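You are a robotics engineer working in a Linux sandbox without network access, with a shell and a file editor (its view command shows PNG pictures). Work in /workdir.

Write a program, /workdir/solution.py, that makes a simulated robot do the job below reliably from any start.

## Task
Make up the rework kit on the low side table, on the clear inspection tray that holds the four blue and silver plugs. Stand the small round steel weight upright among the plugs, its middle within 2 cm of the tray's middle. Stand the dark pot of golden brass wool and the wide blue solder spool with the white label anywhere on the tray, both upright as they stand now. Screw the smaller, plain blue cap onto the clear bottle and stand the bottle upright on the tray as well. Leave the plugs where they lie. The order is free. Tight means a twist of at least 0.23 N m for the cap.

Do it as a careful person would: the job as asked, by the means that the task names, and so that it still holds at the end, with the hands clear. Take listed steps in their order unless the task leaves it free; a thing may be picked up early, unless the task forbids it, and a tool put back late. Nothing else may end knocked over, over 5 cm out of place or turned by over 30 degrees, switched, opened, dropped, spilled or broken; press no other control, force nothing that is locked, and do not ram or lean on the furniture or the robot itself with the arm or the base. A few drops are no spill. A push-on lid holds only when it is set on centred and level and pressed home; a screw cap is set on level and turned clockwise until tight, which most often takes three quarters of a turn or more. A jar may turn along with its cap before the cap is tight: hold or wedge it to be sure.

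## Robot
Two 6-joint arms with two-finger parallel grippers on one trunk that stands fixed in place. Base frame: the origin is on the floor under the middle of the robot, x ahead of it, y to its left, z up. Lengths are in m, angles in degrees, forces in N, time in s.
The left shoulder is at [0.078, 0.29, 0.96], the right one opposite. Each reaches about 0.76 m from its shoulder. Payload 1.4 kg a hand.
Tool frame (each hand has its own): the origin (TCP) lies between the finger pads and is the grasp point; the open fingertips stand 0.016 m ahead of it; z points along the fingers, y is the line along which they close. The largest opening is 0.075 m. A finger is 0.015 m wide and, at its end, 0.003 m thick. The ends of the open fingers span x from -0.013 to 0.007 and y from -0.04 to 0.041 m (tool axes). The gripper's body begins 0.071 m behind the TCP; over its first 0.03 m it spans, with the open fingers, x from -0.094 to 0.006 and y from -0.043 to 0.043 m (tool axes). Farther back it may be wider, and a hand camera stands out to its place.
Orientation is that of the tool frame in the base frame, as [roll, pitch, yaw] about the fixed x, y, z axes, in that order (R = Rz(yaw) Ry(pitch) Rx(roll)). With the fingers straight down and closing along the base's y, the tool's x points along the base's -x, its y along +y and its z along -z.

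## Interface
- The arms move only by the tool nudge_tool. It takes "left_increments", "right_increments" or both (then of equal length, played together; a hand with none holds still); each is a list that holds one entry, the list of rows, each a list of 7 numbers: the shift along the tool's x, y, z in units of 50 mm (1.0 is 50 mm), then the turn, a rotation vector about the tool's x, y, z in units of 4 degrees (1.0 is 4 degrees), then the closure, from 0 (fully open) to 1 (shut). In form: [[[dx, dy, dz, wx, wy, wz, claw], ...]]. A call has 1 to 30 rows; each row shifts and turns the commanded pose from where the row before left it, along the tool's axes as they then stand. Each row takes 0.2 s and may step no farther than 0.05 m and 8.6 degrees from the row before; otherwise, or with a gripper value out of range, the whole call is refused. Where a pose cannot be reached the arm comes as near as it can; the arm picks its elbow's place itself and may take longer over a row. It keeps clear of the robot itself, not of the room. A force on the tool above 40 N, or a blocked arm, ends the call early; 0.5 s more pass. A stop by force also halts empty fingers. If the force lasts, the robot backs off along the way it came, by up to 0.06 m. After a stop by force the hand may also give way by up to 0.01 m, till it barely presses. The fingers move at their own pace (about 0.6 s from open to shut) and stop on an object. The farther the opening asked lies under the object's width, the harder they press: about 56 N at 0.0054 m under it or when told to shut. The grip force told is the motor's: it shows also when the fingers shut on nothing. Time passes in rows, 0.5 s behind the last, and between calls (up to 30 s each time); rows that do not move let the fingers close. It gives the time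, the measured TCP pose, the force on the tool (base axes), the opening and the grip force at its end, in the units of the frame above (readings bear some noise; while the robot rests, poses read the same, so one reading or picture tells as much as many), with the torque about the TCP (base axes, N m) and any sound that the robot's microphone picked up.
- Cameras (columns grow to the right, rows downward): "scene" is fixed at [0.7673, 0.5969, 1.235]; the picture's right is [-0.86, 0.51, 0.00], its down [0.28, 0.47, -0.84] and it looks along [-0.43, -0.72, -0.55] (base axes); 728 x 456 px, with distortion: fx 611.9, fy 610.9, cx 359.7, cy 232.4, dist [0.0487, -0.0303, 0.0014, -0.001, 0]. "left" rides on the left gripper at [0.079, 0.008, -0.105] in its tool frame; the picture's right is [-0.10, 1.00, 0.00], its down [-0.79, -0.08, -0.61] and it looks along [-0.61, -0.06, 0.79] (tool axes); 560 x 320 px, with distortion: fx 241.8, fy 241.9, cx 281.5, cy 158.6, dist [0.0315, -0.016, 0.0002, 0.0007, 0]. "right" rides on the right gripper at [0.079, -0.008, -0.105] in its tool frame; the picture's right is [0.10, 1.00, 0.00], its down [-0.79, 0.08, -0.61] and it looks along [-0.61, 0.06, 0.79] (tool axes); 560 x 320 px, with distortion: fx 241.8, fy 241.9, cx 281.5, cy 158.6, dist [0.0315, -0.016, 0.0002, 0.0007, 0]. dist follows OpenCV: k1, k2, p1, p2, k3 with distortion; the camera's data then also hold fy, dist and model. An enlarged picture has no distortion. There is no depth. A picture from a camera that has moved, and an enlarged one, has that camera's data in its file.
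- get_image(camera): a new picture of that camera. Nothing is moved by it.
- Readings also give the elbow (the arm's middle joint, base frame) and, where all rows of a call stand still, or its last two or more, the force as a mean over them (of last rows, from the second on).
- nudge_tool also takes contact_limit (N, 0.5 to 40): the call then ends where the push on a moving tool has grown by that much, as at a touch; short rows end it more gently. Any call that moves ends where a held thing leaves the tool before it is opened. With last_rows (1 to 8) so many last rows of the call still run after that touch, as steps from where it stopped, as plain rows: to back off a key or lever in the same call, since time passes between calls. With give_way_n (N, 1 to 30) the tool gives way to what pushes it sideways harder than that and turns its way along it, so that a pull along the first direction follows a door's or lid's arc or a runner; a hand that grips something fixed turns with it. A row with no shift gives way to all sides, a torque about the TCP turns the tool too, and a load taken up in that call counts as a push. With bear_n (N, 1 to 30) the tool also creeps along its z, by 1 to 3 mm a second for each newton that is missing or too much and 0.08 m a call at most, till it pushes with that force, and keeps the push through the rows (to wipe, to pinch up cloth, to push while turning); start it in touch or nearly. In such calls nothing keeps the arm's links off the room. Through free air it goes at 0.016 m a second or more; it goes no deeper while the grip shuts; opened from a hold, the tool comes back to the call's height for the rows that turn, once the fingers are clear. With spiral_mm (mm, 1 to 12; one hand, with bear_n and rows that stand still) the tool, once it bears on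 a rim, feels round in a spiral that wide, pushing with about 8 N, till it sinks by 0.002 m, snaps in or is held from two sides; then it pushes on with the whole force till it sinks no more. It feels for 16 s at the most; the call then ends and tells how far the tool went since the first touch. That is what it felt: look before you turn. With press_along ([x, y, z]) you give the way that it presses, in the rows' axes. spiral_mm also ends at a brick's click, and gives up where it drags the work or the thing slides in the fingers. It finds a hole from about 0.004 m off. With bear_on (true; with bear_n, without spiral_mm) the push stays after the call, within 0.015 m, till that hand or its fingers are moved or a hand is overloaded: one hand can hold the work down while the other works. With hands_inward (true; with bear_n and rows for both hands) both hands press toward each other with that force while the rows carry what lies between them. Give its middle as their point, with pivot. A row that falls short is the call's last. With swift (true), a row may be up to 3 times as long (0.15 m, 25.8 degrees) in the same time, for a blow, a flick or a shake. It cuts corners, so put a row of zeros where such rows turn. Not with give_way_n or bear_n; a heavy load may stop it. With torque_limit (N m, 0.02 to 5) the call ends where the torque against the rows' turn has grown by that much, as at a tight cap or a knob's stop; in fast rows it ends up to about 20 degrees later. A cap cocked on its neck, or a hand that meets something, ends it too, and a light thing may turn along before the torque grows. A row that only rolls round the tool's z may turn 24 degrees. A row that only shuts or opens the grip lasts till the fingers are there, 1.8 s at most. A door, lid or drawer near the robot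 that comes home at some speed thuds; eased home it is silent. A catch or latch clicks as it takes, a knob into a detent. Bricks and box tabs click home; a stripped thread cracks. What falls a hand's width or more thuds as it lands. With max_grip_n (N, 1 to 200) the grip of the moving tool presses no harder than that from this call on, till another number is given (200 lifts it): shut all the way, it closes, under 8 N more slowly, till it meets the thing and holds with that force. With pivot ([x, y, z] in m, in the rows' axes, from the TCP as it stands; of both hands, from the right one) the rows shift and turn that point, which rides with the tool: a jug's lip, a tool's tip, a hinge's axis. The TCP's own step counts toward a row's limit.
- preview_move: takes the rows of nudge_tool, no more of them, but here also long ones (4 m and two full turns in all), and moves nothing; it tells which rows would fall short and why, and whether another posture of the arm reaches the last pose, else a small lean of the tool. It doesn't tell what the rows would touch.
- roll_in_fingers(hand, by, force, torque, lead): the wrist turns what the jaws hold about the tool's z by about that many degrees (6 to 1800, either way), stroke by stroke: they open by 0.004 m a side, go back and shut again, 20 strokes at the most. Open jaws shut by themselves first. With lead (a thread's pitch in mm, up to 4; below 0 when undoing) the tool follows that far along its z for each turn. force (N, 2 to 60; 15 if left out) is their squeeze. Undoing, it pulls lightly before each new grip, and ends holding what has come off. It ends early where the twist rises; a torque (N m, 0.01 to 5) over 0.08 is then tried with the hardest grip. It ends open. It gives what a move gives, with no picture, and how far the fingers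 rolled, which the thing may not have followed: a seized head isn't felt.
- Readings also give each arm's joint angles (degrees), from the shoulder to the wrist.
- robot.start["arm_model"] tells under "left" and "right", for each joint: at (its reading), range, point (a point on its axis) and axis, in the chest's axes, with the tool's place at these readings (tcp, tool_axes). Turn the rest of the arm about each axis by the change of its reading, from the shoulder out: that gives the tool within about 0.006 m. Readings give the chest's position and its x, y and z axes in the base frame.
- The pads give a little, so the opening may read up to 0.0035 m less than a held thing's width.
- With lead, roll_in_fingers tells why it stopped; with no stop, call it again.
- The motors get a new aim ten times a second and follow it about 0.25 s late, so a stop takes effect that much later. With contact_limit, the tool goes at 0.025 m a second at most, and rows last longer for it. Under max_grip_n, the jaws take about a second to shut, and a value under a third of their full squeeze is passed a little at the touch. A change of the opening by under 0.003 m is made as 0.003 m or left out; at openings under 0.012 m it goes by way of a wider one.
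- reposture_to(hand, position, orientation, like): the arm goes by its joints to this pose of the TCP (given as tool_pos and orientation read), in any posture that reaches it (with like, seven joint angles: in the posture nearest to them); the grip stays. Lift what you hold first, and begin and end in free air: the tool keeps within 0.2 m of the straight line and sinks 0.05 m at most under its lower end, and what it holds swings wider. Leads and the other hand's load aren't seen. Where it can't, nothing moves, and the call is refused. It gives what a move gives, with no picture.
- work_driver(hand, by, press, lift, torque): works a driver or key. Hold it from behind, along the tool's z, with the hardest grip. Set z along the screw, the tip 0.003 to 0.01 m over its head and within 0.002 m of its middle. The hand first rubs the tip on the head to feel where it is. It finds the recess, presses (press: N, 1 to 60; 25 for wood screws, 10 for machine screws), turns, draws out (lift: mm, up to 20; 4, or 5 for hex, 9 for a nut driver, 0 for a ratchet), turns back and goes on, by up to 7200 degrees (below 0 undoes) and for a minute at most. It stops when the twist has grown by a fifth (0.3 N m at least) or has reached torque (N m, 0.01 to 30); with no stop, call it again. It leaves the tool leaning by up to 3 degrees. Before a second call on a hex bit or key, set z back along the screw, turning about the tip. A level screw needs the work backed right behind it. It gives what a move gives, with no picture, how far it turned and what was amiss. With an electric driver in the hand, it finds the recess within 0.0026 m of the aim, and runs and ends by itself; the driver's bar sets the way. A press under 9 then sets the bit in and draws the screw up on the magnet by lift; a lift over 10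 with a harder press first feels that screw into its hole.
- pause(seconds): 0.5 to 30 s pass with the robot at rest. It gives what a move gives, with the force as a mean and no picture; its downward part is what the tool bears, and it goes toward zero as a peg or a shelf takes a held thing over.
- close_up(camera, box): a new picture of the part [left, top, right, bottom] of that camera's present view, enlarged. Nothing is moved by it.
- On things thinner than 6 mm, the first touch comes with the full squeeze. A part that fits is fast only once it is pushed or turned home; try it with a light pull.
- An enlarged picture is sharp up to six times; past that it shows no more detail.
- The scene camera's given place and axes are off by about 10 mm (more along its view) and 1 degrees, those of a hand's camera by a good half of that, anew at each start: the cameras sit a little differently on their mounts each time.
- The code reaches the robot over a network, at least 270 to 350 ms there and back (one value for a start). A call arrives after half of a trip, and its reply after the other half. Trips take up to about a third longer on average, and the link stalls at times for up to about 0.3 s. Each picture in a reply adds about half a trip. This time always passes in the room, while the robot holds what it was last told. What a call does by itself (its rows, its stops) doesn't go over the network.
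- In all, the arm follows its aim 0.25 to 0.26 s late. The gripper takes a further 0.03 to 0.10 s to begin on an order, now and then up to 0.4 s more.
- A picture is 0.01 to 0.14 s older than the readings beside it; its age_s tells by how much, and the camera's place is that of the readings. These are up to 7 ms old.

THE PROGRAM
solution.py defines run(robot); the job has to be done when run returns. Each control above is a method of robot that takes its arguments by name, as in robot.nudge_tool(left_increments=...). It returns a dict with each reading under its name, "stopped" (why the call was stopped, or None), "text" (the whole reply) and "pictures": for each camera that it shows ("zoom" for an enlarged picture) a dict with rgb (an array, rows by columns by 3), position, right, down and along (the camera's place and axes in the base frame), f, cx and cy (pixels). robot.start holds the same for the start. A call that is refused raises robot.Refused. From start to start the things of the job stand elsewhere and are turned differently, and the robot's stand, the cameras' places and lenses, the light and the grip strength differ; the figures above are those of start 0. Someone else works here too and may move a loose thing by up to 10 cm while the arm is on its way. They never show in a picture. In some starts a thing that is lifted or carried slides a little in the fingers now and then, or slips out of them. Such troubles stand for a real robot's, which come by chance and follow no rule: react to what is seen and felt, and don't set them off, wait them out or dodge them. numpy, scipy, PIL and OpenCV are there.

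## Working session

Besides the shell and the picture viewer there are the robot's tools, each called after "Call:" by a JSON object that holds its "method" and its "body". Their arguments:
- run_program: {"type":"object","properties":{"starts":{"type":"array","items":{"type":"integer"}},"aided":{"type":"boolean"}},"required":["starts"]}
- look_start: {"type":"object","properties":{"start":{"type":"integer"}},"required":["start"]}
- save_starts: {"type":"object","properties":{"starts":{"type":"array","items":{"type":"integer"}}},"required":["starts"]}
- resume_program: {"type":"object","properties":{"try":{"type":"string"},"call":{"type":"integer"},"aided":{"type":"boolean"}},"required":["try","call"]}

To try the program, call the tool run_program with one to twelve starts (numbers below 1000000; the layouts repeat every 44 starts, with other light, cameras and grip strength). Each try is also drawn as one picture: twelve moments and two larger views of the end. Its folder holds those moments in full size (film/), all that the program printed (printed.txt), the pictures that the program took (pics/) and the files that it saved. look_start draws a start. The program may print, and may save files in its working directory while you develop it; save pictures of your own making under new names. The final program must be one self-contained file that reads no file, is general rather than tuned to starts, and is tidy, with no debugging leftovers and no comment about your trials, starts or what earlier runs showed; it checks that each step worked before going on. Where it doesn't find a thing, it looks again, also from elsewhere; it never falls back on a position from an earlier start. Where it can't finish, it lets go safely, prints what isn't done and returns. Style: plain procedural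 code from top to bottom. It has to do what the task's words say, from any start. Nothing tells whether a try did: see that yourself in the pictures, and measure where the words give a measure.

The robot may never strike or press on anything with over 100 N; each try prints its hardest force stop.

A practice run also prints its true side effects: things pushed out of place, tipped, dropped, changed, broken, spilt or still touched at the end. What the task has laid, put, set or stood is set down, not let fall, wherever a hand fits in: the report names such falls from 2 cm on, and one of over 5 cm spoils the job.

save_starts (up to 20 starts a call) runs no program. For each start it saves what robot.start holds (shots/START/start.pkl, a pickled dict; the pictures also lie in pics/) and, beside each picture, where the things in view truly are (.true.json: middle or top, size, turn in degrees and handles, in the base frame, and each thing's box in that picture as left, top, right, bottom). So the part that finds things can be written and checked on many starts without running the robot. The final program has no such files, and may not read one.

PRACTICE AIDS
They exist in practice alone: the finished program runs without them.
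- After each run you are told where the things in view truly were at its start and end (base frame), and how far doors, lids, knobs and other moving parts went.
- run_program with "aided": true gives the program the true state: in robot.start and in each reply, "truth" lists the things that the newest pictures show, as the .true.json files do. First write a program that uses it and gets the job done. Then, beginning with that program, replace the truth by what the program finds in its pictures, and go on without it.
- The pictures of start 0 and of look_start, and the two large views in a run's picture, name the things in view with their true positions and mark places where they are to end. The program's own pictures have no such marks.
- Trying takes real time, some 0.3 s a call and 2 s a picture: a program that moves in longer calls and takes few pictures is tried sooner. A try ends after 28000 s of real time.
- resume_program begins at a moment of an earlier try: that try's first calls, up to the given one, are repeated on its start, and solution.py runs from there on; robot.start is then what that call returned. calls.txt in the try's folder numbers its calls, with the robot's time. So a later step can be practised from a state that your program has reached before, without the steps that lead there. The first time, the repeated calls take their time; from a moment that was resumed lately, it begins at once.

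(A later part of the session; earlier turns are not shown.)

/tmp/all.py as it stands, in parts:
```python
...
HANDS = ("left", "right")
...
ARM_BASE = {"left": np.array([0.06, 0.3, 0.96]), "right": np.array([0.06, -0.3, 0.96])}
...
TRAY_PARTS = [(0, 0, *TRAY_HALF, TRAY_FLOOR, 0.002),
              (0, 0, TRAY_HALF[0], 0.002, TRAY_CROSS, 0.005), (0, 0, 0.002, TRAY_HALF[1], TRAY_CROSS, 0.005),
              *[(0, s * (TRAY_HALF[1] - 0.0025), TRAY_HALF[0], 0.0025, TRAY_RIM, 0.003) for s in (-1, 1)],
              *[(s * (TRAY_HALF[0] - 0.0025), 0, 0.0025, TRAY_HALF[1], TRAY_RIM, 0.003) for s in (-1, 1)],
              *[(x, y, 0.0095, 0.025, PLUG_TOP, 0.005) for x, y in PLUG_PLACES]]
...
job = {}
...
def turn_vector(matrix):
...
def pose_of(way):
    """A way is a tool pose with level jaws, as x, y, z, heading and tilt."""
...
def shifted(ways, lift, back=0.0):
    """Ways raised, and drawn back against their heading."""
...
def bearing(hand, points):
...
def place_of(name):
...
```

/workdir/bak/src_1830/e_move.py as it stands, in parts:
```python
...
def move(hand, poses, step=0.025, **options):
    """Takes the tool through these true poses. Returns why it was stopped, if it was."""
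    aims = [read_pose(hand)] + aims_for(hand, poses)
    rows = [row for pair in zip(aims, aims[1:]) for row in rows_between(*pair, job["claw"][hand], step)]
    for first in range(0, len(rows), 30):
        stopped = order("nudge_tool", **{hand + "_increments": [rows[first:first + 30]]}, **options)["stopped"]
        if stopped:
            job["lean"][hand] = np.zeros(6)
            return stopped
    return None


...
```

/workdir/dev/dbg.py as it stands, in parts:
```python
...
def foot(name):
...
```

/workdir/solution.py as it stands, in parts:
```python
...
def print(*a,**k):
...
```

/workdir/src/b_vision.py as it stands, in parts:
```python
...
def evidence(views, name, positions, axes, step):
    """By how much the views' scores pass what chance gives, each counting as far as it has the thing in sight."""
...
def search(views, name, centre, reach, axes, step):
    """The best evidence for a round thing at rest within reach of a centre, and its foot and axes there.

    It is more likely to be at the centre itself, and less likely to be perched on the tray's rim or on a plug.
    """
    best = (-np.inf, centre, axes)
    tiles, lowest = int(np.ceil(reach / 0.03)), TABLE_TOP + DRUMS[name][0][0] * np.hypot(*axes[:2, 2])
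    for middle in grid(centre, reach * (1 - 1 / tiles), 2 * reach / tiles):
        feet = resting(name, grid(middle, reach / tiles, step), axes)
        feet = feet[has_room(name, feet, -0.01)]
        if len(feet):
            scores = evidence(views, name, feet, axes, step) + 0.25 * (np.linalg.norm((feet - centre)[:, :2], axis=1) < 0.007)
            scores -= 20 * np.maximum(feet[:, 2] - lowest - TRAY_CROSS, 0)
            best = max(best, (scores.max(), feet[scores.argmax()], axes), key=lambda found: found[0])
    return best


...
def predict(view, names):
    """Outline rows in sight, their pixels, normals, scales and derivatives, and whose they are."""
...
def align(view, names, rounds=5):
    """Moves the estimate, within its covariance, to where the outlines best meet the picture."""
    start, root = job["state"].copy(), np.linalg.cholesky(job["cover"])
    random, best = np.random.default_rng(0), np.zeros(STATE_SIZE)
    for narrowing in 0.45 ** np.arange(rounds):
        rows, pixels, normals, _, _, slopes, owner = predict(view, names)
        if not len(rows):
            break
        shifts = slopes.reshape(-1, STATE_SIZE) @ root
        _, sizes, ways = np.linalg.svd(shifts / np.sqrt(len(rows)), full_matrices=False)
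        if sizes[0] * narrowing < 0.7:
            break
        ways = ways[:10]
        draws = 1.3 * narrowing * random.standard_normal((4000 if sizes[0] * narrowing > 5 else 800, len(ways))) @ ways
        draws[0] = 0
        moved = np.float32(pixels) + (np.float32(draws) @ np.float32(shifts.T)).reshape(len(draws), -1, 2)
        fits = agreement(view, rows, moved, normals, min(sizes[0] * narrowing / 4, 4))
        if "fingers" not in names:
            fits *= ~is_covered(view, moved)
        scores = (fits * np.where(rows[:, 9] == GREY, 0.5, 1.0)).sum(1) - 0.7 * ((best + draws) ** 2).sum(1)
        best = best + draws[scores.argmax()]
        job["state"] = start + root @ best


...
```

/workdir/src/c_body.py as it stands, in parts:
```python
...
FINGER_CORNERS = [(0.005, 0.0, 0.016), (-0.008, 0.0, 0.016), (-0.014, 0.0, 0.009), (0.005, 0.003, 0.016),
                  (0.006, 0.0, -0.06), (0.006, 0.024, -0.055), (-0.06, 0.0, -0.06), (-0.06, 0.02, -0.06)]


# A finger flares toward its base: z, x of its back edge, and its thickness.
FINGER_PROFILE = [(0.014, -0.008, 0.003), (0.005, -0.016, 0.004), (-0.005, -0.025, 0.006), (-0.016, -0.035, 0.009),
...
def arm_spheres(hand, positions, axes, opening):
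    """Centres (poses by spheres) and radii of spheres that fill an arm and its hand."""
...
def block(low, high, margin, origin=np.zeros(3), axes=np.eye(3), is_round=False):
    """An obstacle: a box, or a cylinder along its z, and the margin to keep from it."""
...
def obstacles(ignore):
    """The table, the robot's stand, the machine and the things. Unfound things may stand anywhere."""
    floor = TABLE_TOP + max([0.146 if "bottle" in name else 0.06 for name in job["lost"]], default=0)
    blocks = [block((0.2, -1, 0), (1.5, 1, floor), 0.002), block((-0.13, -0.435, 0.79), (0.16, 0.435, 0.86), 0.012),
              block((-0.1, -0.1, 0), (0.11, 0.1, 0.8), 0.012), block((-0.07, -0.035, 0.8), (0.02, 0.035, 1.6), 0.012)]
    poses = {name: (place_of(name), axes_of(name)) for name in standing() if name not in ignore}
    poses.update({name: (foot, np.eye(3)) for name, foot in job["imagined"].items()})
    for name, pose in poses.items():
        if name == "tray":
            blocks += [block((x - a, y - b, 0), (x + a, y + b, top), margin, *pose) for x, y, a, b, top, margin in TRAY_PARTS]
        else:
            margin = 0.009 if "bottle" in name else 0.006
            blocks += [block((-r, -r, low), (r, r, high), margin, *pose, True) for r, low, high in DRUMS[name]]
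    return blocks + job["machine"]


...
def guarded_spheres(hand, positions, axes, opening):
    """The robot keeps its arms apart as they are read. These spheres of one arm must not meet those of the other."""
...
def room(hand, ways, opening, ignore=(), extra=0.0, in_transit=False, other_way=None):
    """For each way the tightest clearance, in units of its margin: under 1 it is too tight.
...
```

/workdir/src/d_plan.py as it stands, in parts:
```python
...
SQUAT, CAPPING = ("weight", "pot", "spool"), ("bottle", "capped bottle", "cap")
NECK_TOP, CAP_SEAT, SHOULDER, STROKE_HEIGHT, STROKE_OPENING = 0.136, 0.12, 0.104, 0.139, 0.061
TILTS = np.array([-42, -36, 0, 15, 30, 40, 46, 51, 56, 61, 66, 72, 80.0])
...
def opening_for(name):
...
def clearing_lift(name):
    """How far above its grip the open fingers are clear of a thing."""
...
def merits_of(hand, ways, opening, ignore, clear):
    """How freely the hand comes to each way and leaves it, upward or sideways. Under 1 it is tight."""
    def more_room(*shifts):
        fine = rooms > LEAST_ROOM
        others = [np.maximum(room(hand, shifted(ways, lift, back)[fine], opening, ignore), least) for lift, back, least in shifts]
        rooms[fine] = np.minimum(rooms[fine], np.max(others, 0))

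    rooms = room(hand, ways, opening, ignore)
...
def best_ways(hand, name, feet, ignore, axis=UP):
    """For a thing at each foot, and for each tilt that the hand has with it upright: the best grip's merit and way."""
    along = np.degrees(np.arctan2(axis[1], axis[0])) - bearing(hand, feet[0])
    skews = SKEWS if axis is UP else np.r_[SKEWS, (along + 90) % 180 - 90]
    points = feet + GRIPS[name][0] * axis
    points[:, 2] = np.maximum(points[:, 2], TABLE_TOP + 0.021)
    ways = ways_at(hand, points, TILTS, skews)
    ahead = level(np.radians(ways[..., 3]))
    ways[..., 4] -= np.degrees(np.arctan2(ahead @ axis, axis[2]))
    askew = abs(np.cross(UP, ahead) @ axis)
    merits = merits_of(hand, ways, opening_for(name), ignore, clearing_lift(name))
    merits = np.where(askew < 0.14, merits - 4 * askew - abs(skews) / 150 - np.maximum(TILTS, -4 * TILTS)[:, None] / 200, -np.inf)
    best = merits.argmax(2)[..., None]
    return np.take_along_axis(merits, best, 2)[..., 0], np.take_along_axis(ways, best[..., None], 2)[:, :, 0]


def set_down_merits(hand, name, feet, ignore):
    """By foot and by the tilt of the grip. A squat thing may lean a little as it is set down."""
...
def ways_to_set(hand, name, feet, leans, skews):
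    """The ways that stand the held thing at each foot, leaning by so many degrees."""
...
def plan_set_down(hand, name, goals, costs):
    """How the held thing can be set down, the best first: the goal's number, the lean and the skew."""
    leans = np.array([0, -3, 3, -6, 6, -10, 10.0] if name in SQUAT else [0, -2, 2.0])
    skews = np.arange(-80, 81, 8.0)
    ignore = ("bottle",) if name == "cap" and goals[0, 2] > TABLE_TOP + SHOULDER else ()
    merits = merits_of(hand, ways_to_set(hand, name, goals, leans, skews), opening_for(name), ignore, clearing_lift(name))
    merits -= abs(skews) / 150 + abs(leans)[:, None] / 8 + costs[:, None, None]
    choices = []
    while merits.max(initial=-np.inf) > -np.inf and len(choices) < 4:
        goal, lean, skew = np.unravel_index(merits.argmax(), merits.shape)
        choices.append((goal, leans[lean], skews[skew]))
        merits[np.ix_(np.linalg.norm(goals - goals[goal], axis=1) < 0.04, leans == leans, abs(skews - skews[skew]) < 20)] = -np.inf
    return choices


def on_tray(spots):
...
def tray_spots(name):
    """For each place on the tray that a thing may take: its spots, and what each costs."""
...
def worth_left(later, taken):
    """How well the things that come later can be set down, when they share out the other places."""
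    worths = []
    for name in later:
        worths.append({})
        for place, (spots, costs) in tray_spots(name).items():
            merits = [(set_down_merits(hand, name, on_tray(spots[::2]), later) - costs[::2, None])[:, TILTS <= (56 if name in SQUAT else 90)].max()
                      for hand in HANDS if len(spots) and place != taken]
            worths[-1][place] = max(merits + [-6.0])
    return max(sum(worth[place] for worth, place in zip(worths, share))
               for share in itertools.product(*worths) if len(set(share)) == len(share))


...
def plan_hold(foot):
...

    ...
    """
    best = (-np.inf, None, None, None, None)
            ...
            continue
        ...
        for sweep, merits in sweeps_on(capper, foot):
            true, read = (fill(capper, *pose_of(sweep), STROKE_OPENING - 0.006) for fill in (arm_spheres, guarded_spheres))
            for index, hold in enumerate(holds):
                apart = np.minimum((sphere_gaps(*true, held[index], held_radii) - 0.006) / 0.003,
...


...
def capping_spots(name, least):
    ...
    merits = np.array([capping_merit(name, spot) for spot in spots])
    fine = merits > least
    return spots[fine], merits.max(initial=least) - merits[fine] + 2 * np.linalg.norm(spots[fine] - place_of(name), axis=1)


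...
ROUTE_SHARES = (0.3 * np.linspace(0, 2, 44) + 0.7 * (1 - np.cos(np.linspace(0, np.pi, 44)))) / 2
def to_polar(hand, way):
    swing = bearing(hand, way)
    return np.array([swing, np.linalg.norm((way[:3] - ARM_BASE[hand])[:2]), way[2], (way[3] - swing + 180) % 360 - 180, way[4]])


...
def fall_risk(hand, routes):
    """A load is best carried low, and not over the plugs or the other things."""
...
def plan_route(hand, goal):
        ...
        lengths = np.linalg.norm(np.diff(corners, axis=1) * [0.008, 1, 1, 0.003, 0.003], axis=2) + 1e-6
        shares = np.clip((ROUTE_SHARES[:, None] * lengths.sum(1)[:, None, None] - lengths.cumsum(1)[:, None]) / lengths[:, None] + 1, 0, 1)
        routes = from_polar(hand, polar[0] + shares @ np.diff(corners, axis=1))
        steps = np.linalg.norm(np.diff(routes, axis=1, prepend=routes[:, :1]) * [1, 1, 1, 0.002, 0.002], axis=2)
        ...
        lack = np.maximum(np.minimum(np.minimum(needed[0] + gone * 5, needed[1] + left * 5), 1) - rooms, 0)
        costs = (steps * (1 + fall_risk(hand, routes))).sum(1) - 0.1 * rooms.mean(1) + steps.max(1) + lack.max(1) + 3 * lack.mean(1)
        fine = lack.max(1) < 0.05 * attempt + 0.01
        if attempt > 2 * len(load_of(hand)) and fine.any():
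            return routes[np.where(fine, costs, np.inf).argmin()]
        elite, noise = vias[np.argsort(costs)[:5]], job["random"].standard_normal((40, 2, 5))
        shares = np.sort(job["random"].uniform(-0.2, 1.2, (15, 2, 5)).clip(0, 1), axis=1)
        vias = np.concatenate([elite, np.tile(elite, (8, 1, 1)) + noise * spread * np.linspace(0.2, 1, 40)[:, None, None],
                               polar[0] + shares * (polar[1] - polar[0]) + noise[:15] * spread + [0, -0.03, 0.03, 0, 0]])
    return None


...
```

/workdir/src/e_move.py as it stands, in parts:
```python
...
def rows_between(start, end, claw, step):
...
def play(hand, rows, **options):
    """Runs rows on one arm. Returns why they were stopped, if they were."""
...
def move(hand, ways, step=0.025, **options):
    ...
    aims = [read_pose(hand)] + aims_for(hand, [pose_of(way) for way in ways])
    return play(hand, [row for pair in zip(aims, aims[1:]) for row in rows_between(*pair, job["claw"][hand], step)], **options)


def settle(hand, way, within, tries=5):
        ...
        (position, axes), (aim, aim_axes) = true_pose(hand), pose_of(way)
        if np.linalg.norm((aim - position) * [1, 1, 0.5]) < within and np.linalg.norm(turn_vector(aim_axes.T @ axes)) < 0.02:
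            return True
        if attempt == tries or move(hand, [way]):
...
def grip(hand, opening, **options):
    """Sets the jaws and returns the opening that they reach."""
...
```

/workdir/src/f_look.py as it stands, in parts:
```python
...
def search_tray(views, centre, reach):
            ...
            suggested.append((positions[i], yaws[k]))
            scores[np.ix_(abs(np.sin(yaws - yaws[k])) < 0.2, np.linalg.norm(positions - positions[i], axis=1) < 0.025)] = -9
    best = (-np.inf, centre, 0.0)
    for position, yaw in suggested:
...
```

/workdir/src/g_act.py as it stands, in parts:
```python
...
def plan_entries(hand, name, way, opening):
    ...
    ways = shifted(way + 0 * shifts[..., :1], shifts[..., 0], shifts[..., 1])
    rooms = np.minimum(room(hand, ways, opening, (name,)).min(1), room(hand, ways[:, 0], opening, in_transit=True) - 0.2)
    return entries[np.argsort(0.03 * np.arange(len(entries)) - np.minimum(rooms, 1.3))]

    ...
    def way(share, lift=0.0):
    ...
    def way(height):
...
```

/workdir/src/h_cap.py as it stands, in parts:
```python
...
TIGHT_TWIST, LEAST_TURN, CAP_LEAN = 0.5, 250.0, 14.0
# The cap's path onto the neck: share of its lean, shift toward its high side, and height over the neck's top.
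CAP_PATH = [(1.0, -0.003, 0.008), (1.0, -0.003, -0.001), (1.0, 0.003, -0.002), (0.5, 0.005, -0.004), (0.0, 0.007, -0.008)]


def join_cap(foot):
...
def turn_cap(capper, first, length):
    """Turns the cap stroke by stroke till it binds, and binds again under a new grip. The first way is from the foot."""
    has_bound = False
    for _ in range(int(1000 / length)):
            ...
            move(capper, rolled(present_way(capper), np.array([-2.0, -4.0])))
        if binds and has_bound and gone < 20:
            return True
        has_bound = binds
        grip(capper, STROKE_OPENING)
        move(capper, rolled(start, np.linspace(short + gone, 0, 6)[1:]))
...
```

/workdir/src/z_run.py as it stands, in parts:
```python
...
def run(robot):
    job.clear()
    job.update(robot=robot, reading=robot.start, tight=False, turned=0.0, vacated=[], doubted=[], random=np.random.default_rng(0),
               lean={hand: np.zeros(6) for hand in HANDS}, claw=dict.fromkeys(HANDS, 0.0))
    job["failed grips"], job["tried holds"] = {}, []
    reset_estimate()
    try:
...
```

```bash
cd /workdir; cat > dev/ed.py <<'EOF'
def rep(path, old, new, count=1):
    s=open('/workdir/src/'+path).read()
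    assert s.count(old)==count, (path, s.count(old), old)
    open('/workdir/src/'+path,'w').write(s.replace(old,new))
EOF
cd dev; python - <<'EOF'
from ed import rep
rep('b_vision.py','''            scores = evidence(views, name, feet, axes, step) + 0.25 * (np.linalg.norm((feet - centre)[:, :2], axis=1) < 0.007)
''','''            scores = evidence(views, name, feet, axes, step)
            scores += 0.25 * (np.linalg.norm((feet - centre)[:, :2], axis=1) < 0.007)
''')
rep('b_vision.py','''        rows, pixels, normals, _, _, slopes, owner = predict(view, names)
        if not len(rows):
            break''','''        rows, pixels, normals, _, _, slopes, _ = predict(view, names)
        if not len(rows):
            break''')
rep('c_body.py','''            blocks += [block((x - a, y - b, 0), (x + a, y + b, top), margin, *pose) for x, y, a, b, top, margin in TRAY_PARTS]
''','''            blocks += [block((x - a, y - b, 0), (x + a, y + b, top), margin, *pose)
                       for x, y, a, b, top, margin in TRAY_PARTS]
''')
rep('c_body.py','''(-0.06, 0.02, -0.06)]


# A finger flares''','''(-0.06, 0.02, -0.06)]

# A finger flares''')
rep('d_plan.py','''        others = [np.maximum(room(hand, shifted(ways, lift, back)[fine], opening, ignore), least) for lift, back, least in shifts]
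''','''        others = [np.maximum(room(hand, shifted(ways, lift, back)[fine], opening, ignore), least)
                  for lift, back, least in shifts]
''')
rep('d_plan.py','''    merits = np.where(askew < 0.14, merits - 4 * askew - abs(skews) / 150 - np.maximum(TILTS, -4 * TILTS)[:, None] / 200, -np.inf)
''','''    merits -= 4 * askew + abs(skews) / 150 + np.maximum(TILTS, -4 * TILTS)[:, None] / 200
    merits[askew >= 0.14] = -np.inf
''')
rep('d_plan.py','''    merits = merits_of(hand, ways_to_set(hand, name, goals, leans, skews), opening_for(name), ignore, clearing_lift(name))
''','''    ways = ways_to_set(hand, name, goals, leans, skews)
    merits = merits_of(hand, ways, opening_for(name), ignore, clearing_lift(name))
''')
rep('d_plan.py','''        merits[np.ix_(np.linalg.norm(goals - goals[goal], axis=1) < 0.04, leans == leans, abs(skews - skews[skew]) < 20)] = -np.inf
''','''        near, alike = np.linalg.norm(goals - goals[goal], axis=1) < 0.04, abs(skews - skews[skew]) < 20
        merits[np.ix_(near, range(len(leans)), alike)] = -np.inf
''')
rep('d_plan.py','''        worths.append({})
        for place, (spots, costs) in tray_spots(name).items():
            merits = [(set_down_merits(hand, name, on_tray(spots[::2]), later) - costs[::2, None])[:, TILTS <= (56 if name in SQUAT else 90)].max()
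                      for hand in HANDS if len(spots) and place != taken]
            worths[-1][place] = max(merits + [-6.0])
''','''        worths.append({})
        likely = TILTS <= (56 if name in SQUAT else 90)
        for place, (spots, costs) in tray_spots(name).items():
            merits = [set_down_merits(hand, name, on_tray(spots[::2]), later)[:, likely] - costs[::2, None]
                      for hand in HANDS if len(spots) and place != taken]
            worths[-1][place] = np.max(merits, initial=-6.0)
''')
rep('d_plan.py','''            true, read = (fill(capper, *pose_of(sweep), STROKE_OPENING - 0.006) for fill in (arm_spheres, guarded_spheres))
''','''            true = arm_spheres(capper, *pose_of(sweep), STROKE_OPENING - 0.006)
            read = guarded_spheres(capper, *pose_of(sweep), STROKE_OPENING - 0.006)
''')
rep('d_plan.py','''    fine = merits > least
    return spots[fine], merits.max(initial=least) - merits[fine] + 2 * np.linalg.norm(spots[fine] - place_of(name), axis=1)
''','''    spots, merits = spots[merits > least], merits[merits > least]
    return spots, merits.max(initial=least) - merits + 2 * np.linalg.norm(spots - place_of(name), axis=1)
''')
rep('d_plan.py','''    swing = bearing(hand, way)
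    return np.array([swing, np.linalg.norm((way[:3] - ARM_BASE[hand])[:2]), way[2], (way[3] - swing + 180) % 360 - 180, way[4]])
''','''    """A way as the arm's swing, its reach, the height, the skew from the swing, and the tilt."""
    swing, reach = bearing(hand, way), np.linalg.norm((way[:3] - ARM_BASE[hand])[:2])
    return np.array([swing, reach, way[2], (way[3] - swing + 180) % 360 - 180, way[4]])
''')
rep('d_plan.py','''        shares = np.clip((ROUTE_SHARES[:, None] * lengths.sum(1)[:, None, None] - lengths.cumsum(1)[:, None]) / lengths[:, None] + 1, 0, 1)
''','''        stations = ROUTE_SHARES[:, None] * lengths.sum(1)[:, None, None]
        shares = np.clip((stations - lengths.cumsum(1)[:, None]) / lengths[:, None] + 1, 0, 1)
''')
rep('d_plan.py','''        costs = (steps * (1 + fall_risk(hand, routes))).sum(1) - 0.1 * rooms.mean(1) + steps.max(1) + lack.max(1) + 3 * lack.mean(1)
''','''        costs = (steps * (1 + fall_risk(hand, routes))).sum(1) + steps.max(1)
        costs += lack.max(1) + 3 * lack.mean(1) - 0.1 * rooms.mean(1)
''')
rep('d_plan.py','''        elite, noise = vias[np.argsort(costs)[:5]], job["random"].standard_normal((40, 2, 5))
        shares = np.sort(job["random"].uniform(-0.2, 1.2, (15, 2, 5)).clip(0, 1), axis=1)
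        vias = np.concatenate([elite, np.tile(elite, (8, 1, 1)) + noise * spread * np.linspace(0.2, 1, 40)[:, None, None],
                               polar[0] + shares * (polar[1] - polar[0]) + noise[:15] * spread + [0, -0.03, 0.03, 0, 0]])
''','''        # The next round tries the best routes again, variations of them, and fresh ones.
        best, noise = vias[np.argsort(costs)[:5]], spread * job["random"].standard_normal((40, 2, 5))
        shares = np.sort(job["random"].uniform(-0.2, 1.2, (15, 2, 5)).clip(0, 1), axis=1)
        vias = np.concatenate([best, np.tile(best, (8, 1, 1)) + noise * np.linspace(0.2, 1, 40)[:, None, None],
                               polar[0] + shares * (polar[1] - polar[0]) + noise[:15] + [0, -0.03, 0.03, 0, 0]])
''')
rep('e_move.py','''    return play(hand, [row for pair in zip(aims, aims[1:]) for row in rows_between(*pair, job["claw"][hand], step)], **options)
''','''    rows = [row for pair in zip(aims, aims[1:]) for row in rows_between(*pair, job["claw"][hand], step)]
    return play(hand, rows, **options)
''')
rep('e_move.py','''        if np.linalg.norm((aim - position) * [1, 1, 0.5]) < within and np.linalg.norm(turn_vector(aim_axes.T @ axes)) < 0.02:
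''','''        is_square = np.linalg.norm(turn_vector(aim_axes.T @ axes)) < 0.02
        if is_square and np.linalg.norm((aim - position) * [1, 1, 0.5]) < within:
''')
rep('f_look.py','''            scores[np.ix_(abs(np.sin(yaws - yaws[k])) < 0.2, np.linalg.norm(positions - positions[i], axis=1) < 0.025)] = -9
''','''            alike, near = abs(np.sin(yaws - yaws[k])) < 0.2, np.linalg.norm(positions - positions[i], axis=1) < 0.025
            scores[np.ix_(alike, near)] = -np.inf
''')
rep('g_act.py','''    rooms = np.minimum(room(hand, ways, opening, (name,)).min(1), room(hand, ways[:, 0], opening, in_transit=True) - 0.2)
''','''    waiting_rooms = room(hand, ways[:, 0], opening, in_transit=True) - 0.2
    rooms = np.minimum(room(hand, ways, opening, (name,)).min(1), waiting_rooms)
''')
rep('h_cap.py','''CAP_PATH = [(1.0, -0.003, 0.008), (1.0, -0.003, -0.001), (1.0, 0.003, -0.002), (0.5, 0.005, -0.004), (0.0, 0.007, -0.008)]
''','''CAP_PATH = [(1.0, -0.003, 0.008), (1.0, -0.003, -0.001), (1.0, 0.003, -0.002), (0.5, 0.005, -0.004),
            (0.0, 0.007, -0.008)]
''')
rep('h_cap.py','''    """Turns the cap stroke by stroke till it binds, and binds again under a new grip. The first way is from the foot."""
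''','''    """Turns the cap stroke by stroke till it binds, and binds again under a new grip. Tells whether it is tight.

    Each stroke is this long and starts at the first way, which is given from the bottle's foot.
    """
''')
rep('z_run.py','''    job.update(robot=robot, reading=robot.start, tight=False, turned=0.0, vacated=[], doubted=[], random=np.random.default_rng(0),
               lean={hand: np.zeros(6) for hand in HANDS}, claw=dict.fromkeys(HANDS, 0.0))
    job["failed grips"], job["tried holds"] = {}, []
''','''    job.update(robot=robot, reading=robot.start, tight=False, turned=0.0, vacated=[], doubted=[])
    job.update(lean={hand: np.zeros(6) for hand in HANDS}, claw=dict.fromkeys(HANDS, 0.0))
    job.update({"failed grips": {}, "tried holds": [], "random": np.random.default_rng(0)})
''')
EOF
cd ..; grep -n '.\{121,\}' src/*.py; cat dev/rv.py; cat dev/load.py; cat dev/pl.py; grep -n "DROPPED\|search\|plan_carry\|review\|true" runs/035_start46/log.txt | tail -32
```

```text
from load import *
def records(run):
    f=open('/workdir/runs/%s/views.pkl'%run,'rb')
    while True:
        try: yield pickle.load(f)
        except EOFError: return
def view_of(rec,after=False):
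    job.clear(); job.update(pickle.loads(rec['job']),reading=rec['reading'])
    if after: job['state']=rec['after']
    p=dict(rec['pic']); p['rgb']=cv2.imdecode(p['rgb'],1); v=make_view(rec['camera'],p); return v
if __name__=='__main__':
    ims=[]; want=list(map(int,sys.argv[2:]))
    for rec in records(sys.argv[1]):
        if rec['n'] in want:
            v=view_of(rec,True); cover_robot(v); im=draw(v,[n for n in THINGS if n in job['known']]); im=cv2.resize(im,(560,320)); cv2.putText(im,'%d %s'%(rec['n'],rec['camera']),(5,20),0,.6,(255,255,0),2); ims.append(im)
    sheet(ims,2)
import glob,types,sys,pickle,json,numpy as np,cv2,time
np.set_printoptions(linewidth=200,suppress=True,precision=2)
src=''.join(open(f).read() for f in sorted(glob.glob('/workdir/src/[a-z]_*.py')))
open('/tmp/all.py','w').write(src)
exec(compile(src,'/tmp/all.py','exec'))
from u import start,truth
NM={'test weight':'weight','brass wool pot':'pot','solder spool':'spool','brine bottle':'bottle','cap':'cap','parts tray':'tray'}
_mv=make_view
def make_view(camera,picture):
    v=_mv(camera,picture); rgb=picture['rgb']
    if 'dist' in picture:
        f=picture['f']; rgb=cv2.undistort(rgb,np.array([[f,0,picture['cx']],[0,picture['fy'],picture['cy']],[0,0,1]]),np.array(picture['dist'],float),None,np.array([[f,0,picture['cx']],[0,f,picture['cy']],[0,0,1]]))
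    v['colour']=rgb*(170/max(np.percentile(rgb.mean(2),90),60)); return v
def tw(tr):
    tr=tr.values() if isinstance(tr,dict) else tr
    return {NM[t['name']]:(np.array(t['centre'][:2]+[t['foot_top_z'][0]]),t['yaw']) for t in tr if t['name'] in NM}
def fresh(reading):
    job.clear(); job.update(reading=reading,vacated=[],doubted=[],tight=False,turned=0.0,lean={h:np.zeros(6) for h in HANDS},claw=dict.fromkeys(HANDS,0.0)); job['failed grips']={}; job['tried holds']=[]; job['random']=np.random.default_rng(0); reset_estimate()
def draw(view,names,k=1):
    im=np.clip(view['colour'],0,255).astype(np.uint8); im[view['covered']>0]//=2; im[view['covered']>0,0]+=30
    im=cv2.resize(im,None,fx=k,fy=k,interpolation=cv2.INTER_CUBIC)
    if not names: return im
    rows,pixels,normals,scale,depth,slopes,owner=predict(view,names)
    if not len(rows): return im
    off,ok=edge_offsets(view,rows,pixels,normals,scale,2)
    for q,o,g in zip(pixels,off,ok): cv2.circle(im,np.round((q+.5)*k-.5).astype(int).tolist(),1,(0,255,0) if abs(o)<1.2 and g else (255,0,0),-1)
    return im
def sheet(ims,cols,path='/tmp/a.png',k=1):
    h=max(i.shape[0] for i in ims); w=max(i.shape[1] for i in ims); W=np.zeros((h*((len(ims)+cols-1)//cols),w*cols,3),np.uint8)
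    for j,i in enumerate(ims): W[j//cols*h:j//cols*h+i.shape[0],j%cols*w:j%cols*w+i.shape[1]]=i
    cv2.imwrite(path,cv2.resize(W,None,fx=k,fy=k,interpolation=cv2.INTER_AREA)[:,:,::-1])
from load import *
D={d['s']:d['M'] for d in pickle.load(open('/workdir/dev/m1.pkl','rb'))}
REELS={1:(731,81),2:(738,77),4:(735,180),9:(591,34),14:(741,82),15:(688,117),17:(688,231),19:(630,84),20:(518,147),21:(636,82),25:(786,133),27:(785,128),29:(738,82),30:(683,85),31:(735,78),32:(676,22),33:(643,78),37:(787,127),43:(788,133),23:(537,85),28:(537,85)}
def setup(s):
    d=start(s); T=tw(truth(s)); fresh({k:v for k,v in d.items() if k!='pictures'})
    for n,(p,yaw) in T.items(): put(n,p,turn(UP*np.radians(yaw)) if n=='tray' else np.eye(3))
    job['vacated']=[]
    R=turn(UP*(np.radians(T['cap'][1])+np.pi)); reel=D[s][0] if D[s] else np.r_[REELS[s],0]/1e3
    put_machine(reel-R@(REEL*[1,1,0]),R); return T
def why(hand,way,opening,ignore=()):
    p,R=pose_of(way[None]); a=posture(hand,p,R)[0][0]
    j=(np.minimum(a-JOINT_RANGES[0],JOINT_RANGES[1]-a)/JOINT_MARGINS); best=(j.min(),'J%d'%(j.argmin()+1))
    c,r=arm_spheres(hand,p,R,opening); c=c[0]
    for i,(middle,frame,half,margin,rnd) in enumerate(obstacles(ignore)):
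        over=abs((c-middle)@frame)
        over=(np.column_stack([np.hypot(over[:,0],over[:,1]),over[:,2]])-half[1:]) if rnd else over-half
        g=np.linalg.norm(np.maximum(over,0),axis=1)+np.minimum(over.max(1),0)-r
        if g.min()/margin<best[0]: best=(g.min()/margin,'o%d/s%d'%(i,g.argmin()-len(r)))
    return '%.1f:%s'%best
78:#143-146 review() -> True s:Bpstw l:Bpstw r:Bpst 1s spo[ -3 -14   0] pot[ -6 -14   0] wei[ -5 -15  -1] cap[ -5 -11   1] tra[ -5 -15  -1]
81:#152 search weight 3 views reach 0.12 -> 0.59 [649.7 -46.1 670. ] lean 0 0s
82:#149-152 review() -> True s:Bpstw l:B r:Bpt 1s spo[ -3 -14   0] pot[ -6 -14   0] wei[ -5 -15  -1] cap[ -5 -11   1] tra[ -5 -15  -1]
86:#161-164 review() -> True s:Bpstw l:B r:Bpstw 1s spo[ -3 -14   0] pot[ -7 -14   0] wei[ -5 -15  -1] cap[ -4 -12   1] tra[ -5 -15  -1]
120:#228-231 review() -> True s:Bpstw l:Bpstw r:Bpst 1s spo[ -2 -14   0] pot[ -6 -14   0] wei[ -5 -15   0] cap[ -4 -12   0] tra[ -5 -15   0]
122:#231-231 plan_carry(capped bottle) -> left [ 458. -170.  794.  -50.   56.] None 1s 
124:#237 search weight 3 views reach 0.12 -> 0.59 [649.9 -46.1 670. ] lean 0 0s
125:#234-237 review() -> True s:Bpstw l:B r:Bpst 1s spo[ -2 -14   0] pot[ -6 -14   0] wei[ -5 -15   0] cap[ -4 -12   0] tra[ -5 -15   0]
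129:DROPPED capped bottle
130:   true bottle [0.471, -0.176, 0.695] yaw 40.0 tilt 90 age 0
134:#257 search weight 3 views reach 0.12 -> 0.52 [649.9 -43.2 670. ] lean 0 0s
135:#254-257 review() -> True s:pstw l:pstw r:pstw 1s spo[ -2 -14   0] pot[ -6 -14   0] wei[ -5 -15   0] tra[ -5 -15   0]
136:#260 search capped bottle 3 views reach 0.36 -> 0.34 [ 426.3 -131.6  694.3] lean 90 7s
138:#262 search capped bottle 4 views reach 0.36 -> 0.46 [ 426.3 -131.6  694.3] lean 90 7s
141:#265 search capped bottle 5 views reach 0.36 -> 0.58 [ 426.3 -131.6  694.3] lean 90 11s
144:#266-266 plan_carry(capped bottle) -> None 7s 
146:#269 search weight 3 views reach 0.12 -> 0.54 [649.3 -43.8 670. ] lean 0 0s
147:#266-269 review() -> True s:Bpstw l:pstw r:Bpstw 1s spo[ -3 -14   0] pot[ -7 -14   0] wei[ -6 -16  -1] cap[-50  44  66] tra[ -5 -15  -1]
149:#269-269 plan_carry(capped bottle) -> None 7s 
151:#272 search weight 3 views reach 0.12 -> 0.56 [649.2 -43.8 670. ] lean 0 0s
152:#269-272 review() -> True s:Bpstw l:Bpstw r:Bpstw 1s spo[ -3 -14   0] pot[ -7 -14   0] wei[ -6 -16  -1] cap[-51  44  66] tra[ -5 -15  -1]
154:#272-272 plan_carry(capped bottle) -> None 8s 
156:#275 search weight 3 views reach 0.12 -> 0.57 [649.2 -43.8 670. ] lean 0 0s
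157:#272-275 review() -> True s:Bpstw l:Bpstw r:Bpstw 1s spo[ -3 -14   0] pot[ -7 -14   0] wei[ -6 -16  -1] cap[-51  44  67] tra[ -6 -15  -1]
159:#275-275 plan_carry(capped bottle) -> None 8s 
161:#275-278 review() -> True s:Bpstw l:Bpstw r:Bpstw 1s spo[ -3 -14   0] pot[ -7 -14   0] wei[ -6 -16  -1] cap[-51  44  67] tra[ -6 -15  -1]
163:#278-278 plan_carry(capped bottle) -> None 8s 
165:#281 search weight 3 views reach 0.12 -> 0.57 [649.1 -43.7 670. ] lean 0 0s
166:#278-281 review() -> True s:Bpstw l:Bpstw r:Bpstw 1s spo[ -3 -14   0] pot[ -7 -14   0] wei[ -6 -16  -1] cap[-51  44  67] tra[ -6 -15  -1]
168:#281-281 plan_carry(capped bottle) -> None 7s 
170:#284 search weight 3 views reach 0.12 -> 0.59 [649.1 -43.7 670. ] lean 0 0s
171:#281-284 review() -> True s:Bpstw l:Bpstw r:Bpstw 1s spo[ -3 -14   0] pot[ -7 -14   0] wei[ -6 -16  -1] cap[-51  44  67] tra[ -6 -15  -1]
```

```bash
cd /workdir/dev; python - <<'EOF'
from ed import rep
rep('h_cap.py','''        if binds and has_bound and gone < 20:
            return True
''','''        if binds and has_bound and gone < 20:
            print(f"The cap binds at over {TIGHT_TWIST} N m after {job['turned']:.0f} degrees.")
            return True
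''')
EOF
cd ..; export OMP_NUM_THREADS=1 OPENBLAS_NUM_THREADS=1; (cd dev; timeout 500 python p1.py x 3 13 2>&1 | tail); cat src/*.py > solution.py; python -c "import ast;ast.parse(open('solution.py').read())"; wc -l solution.py
```

```text
3 we:l46 | po:l40 | sp:l40 | [-inf:50] bo:r40 | ca:r15 | Hr h76/75 -20..-80 t0 | CB:r61 |  150/991 72s
13 we:l51 | po:l30 | sp:r56 | [0.2:5] bo:r30 | ca:r51 | Hr h76/76 -50..-90 t0 | CB:l72 |  141/894 41s
2104 solution.py
```

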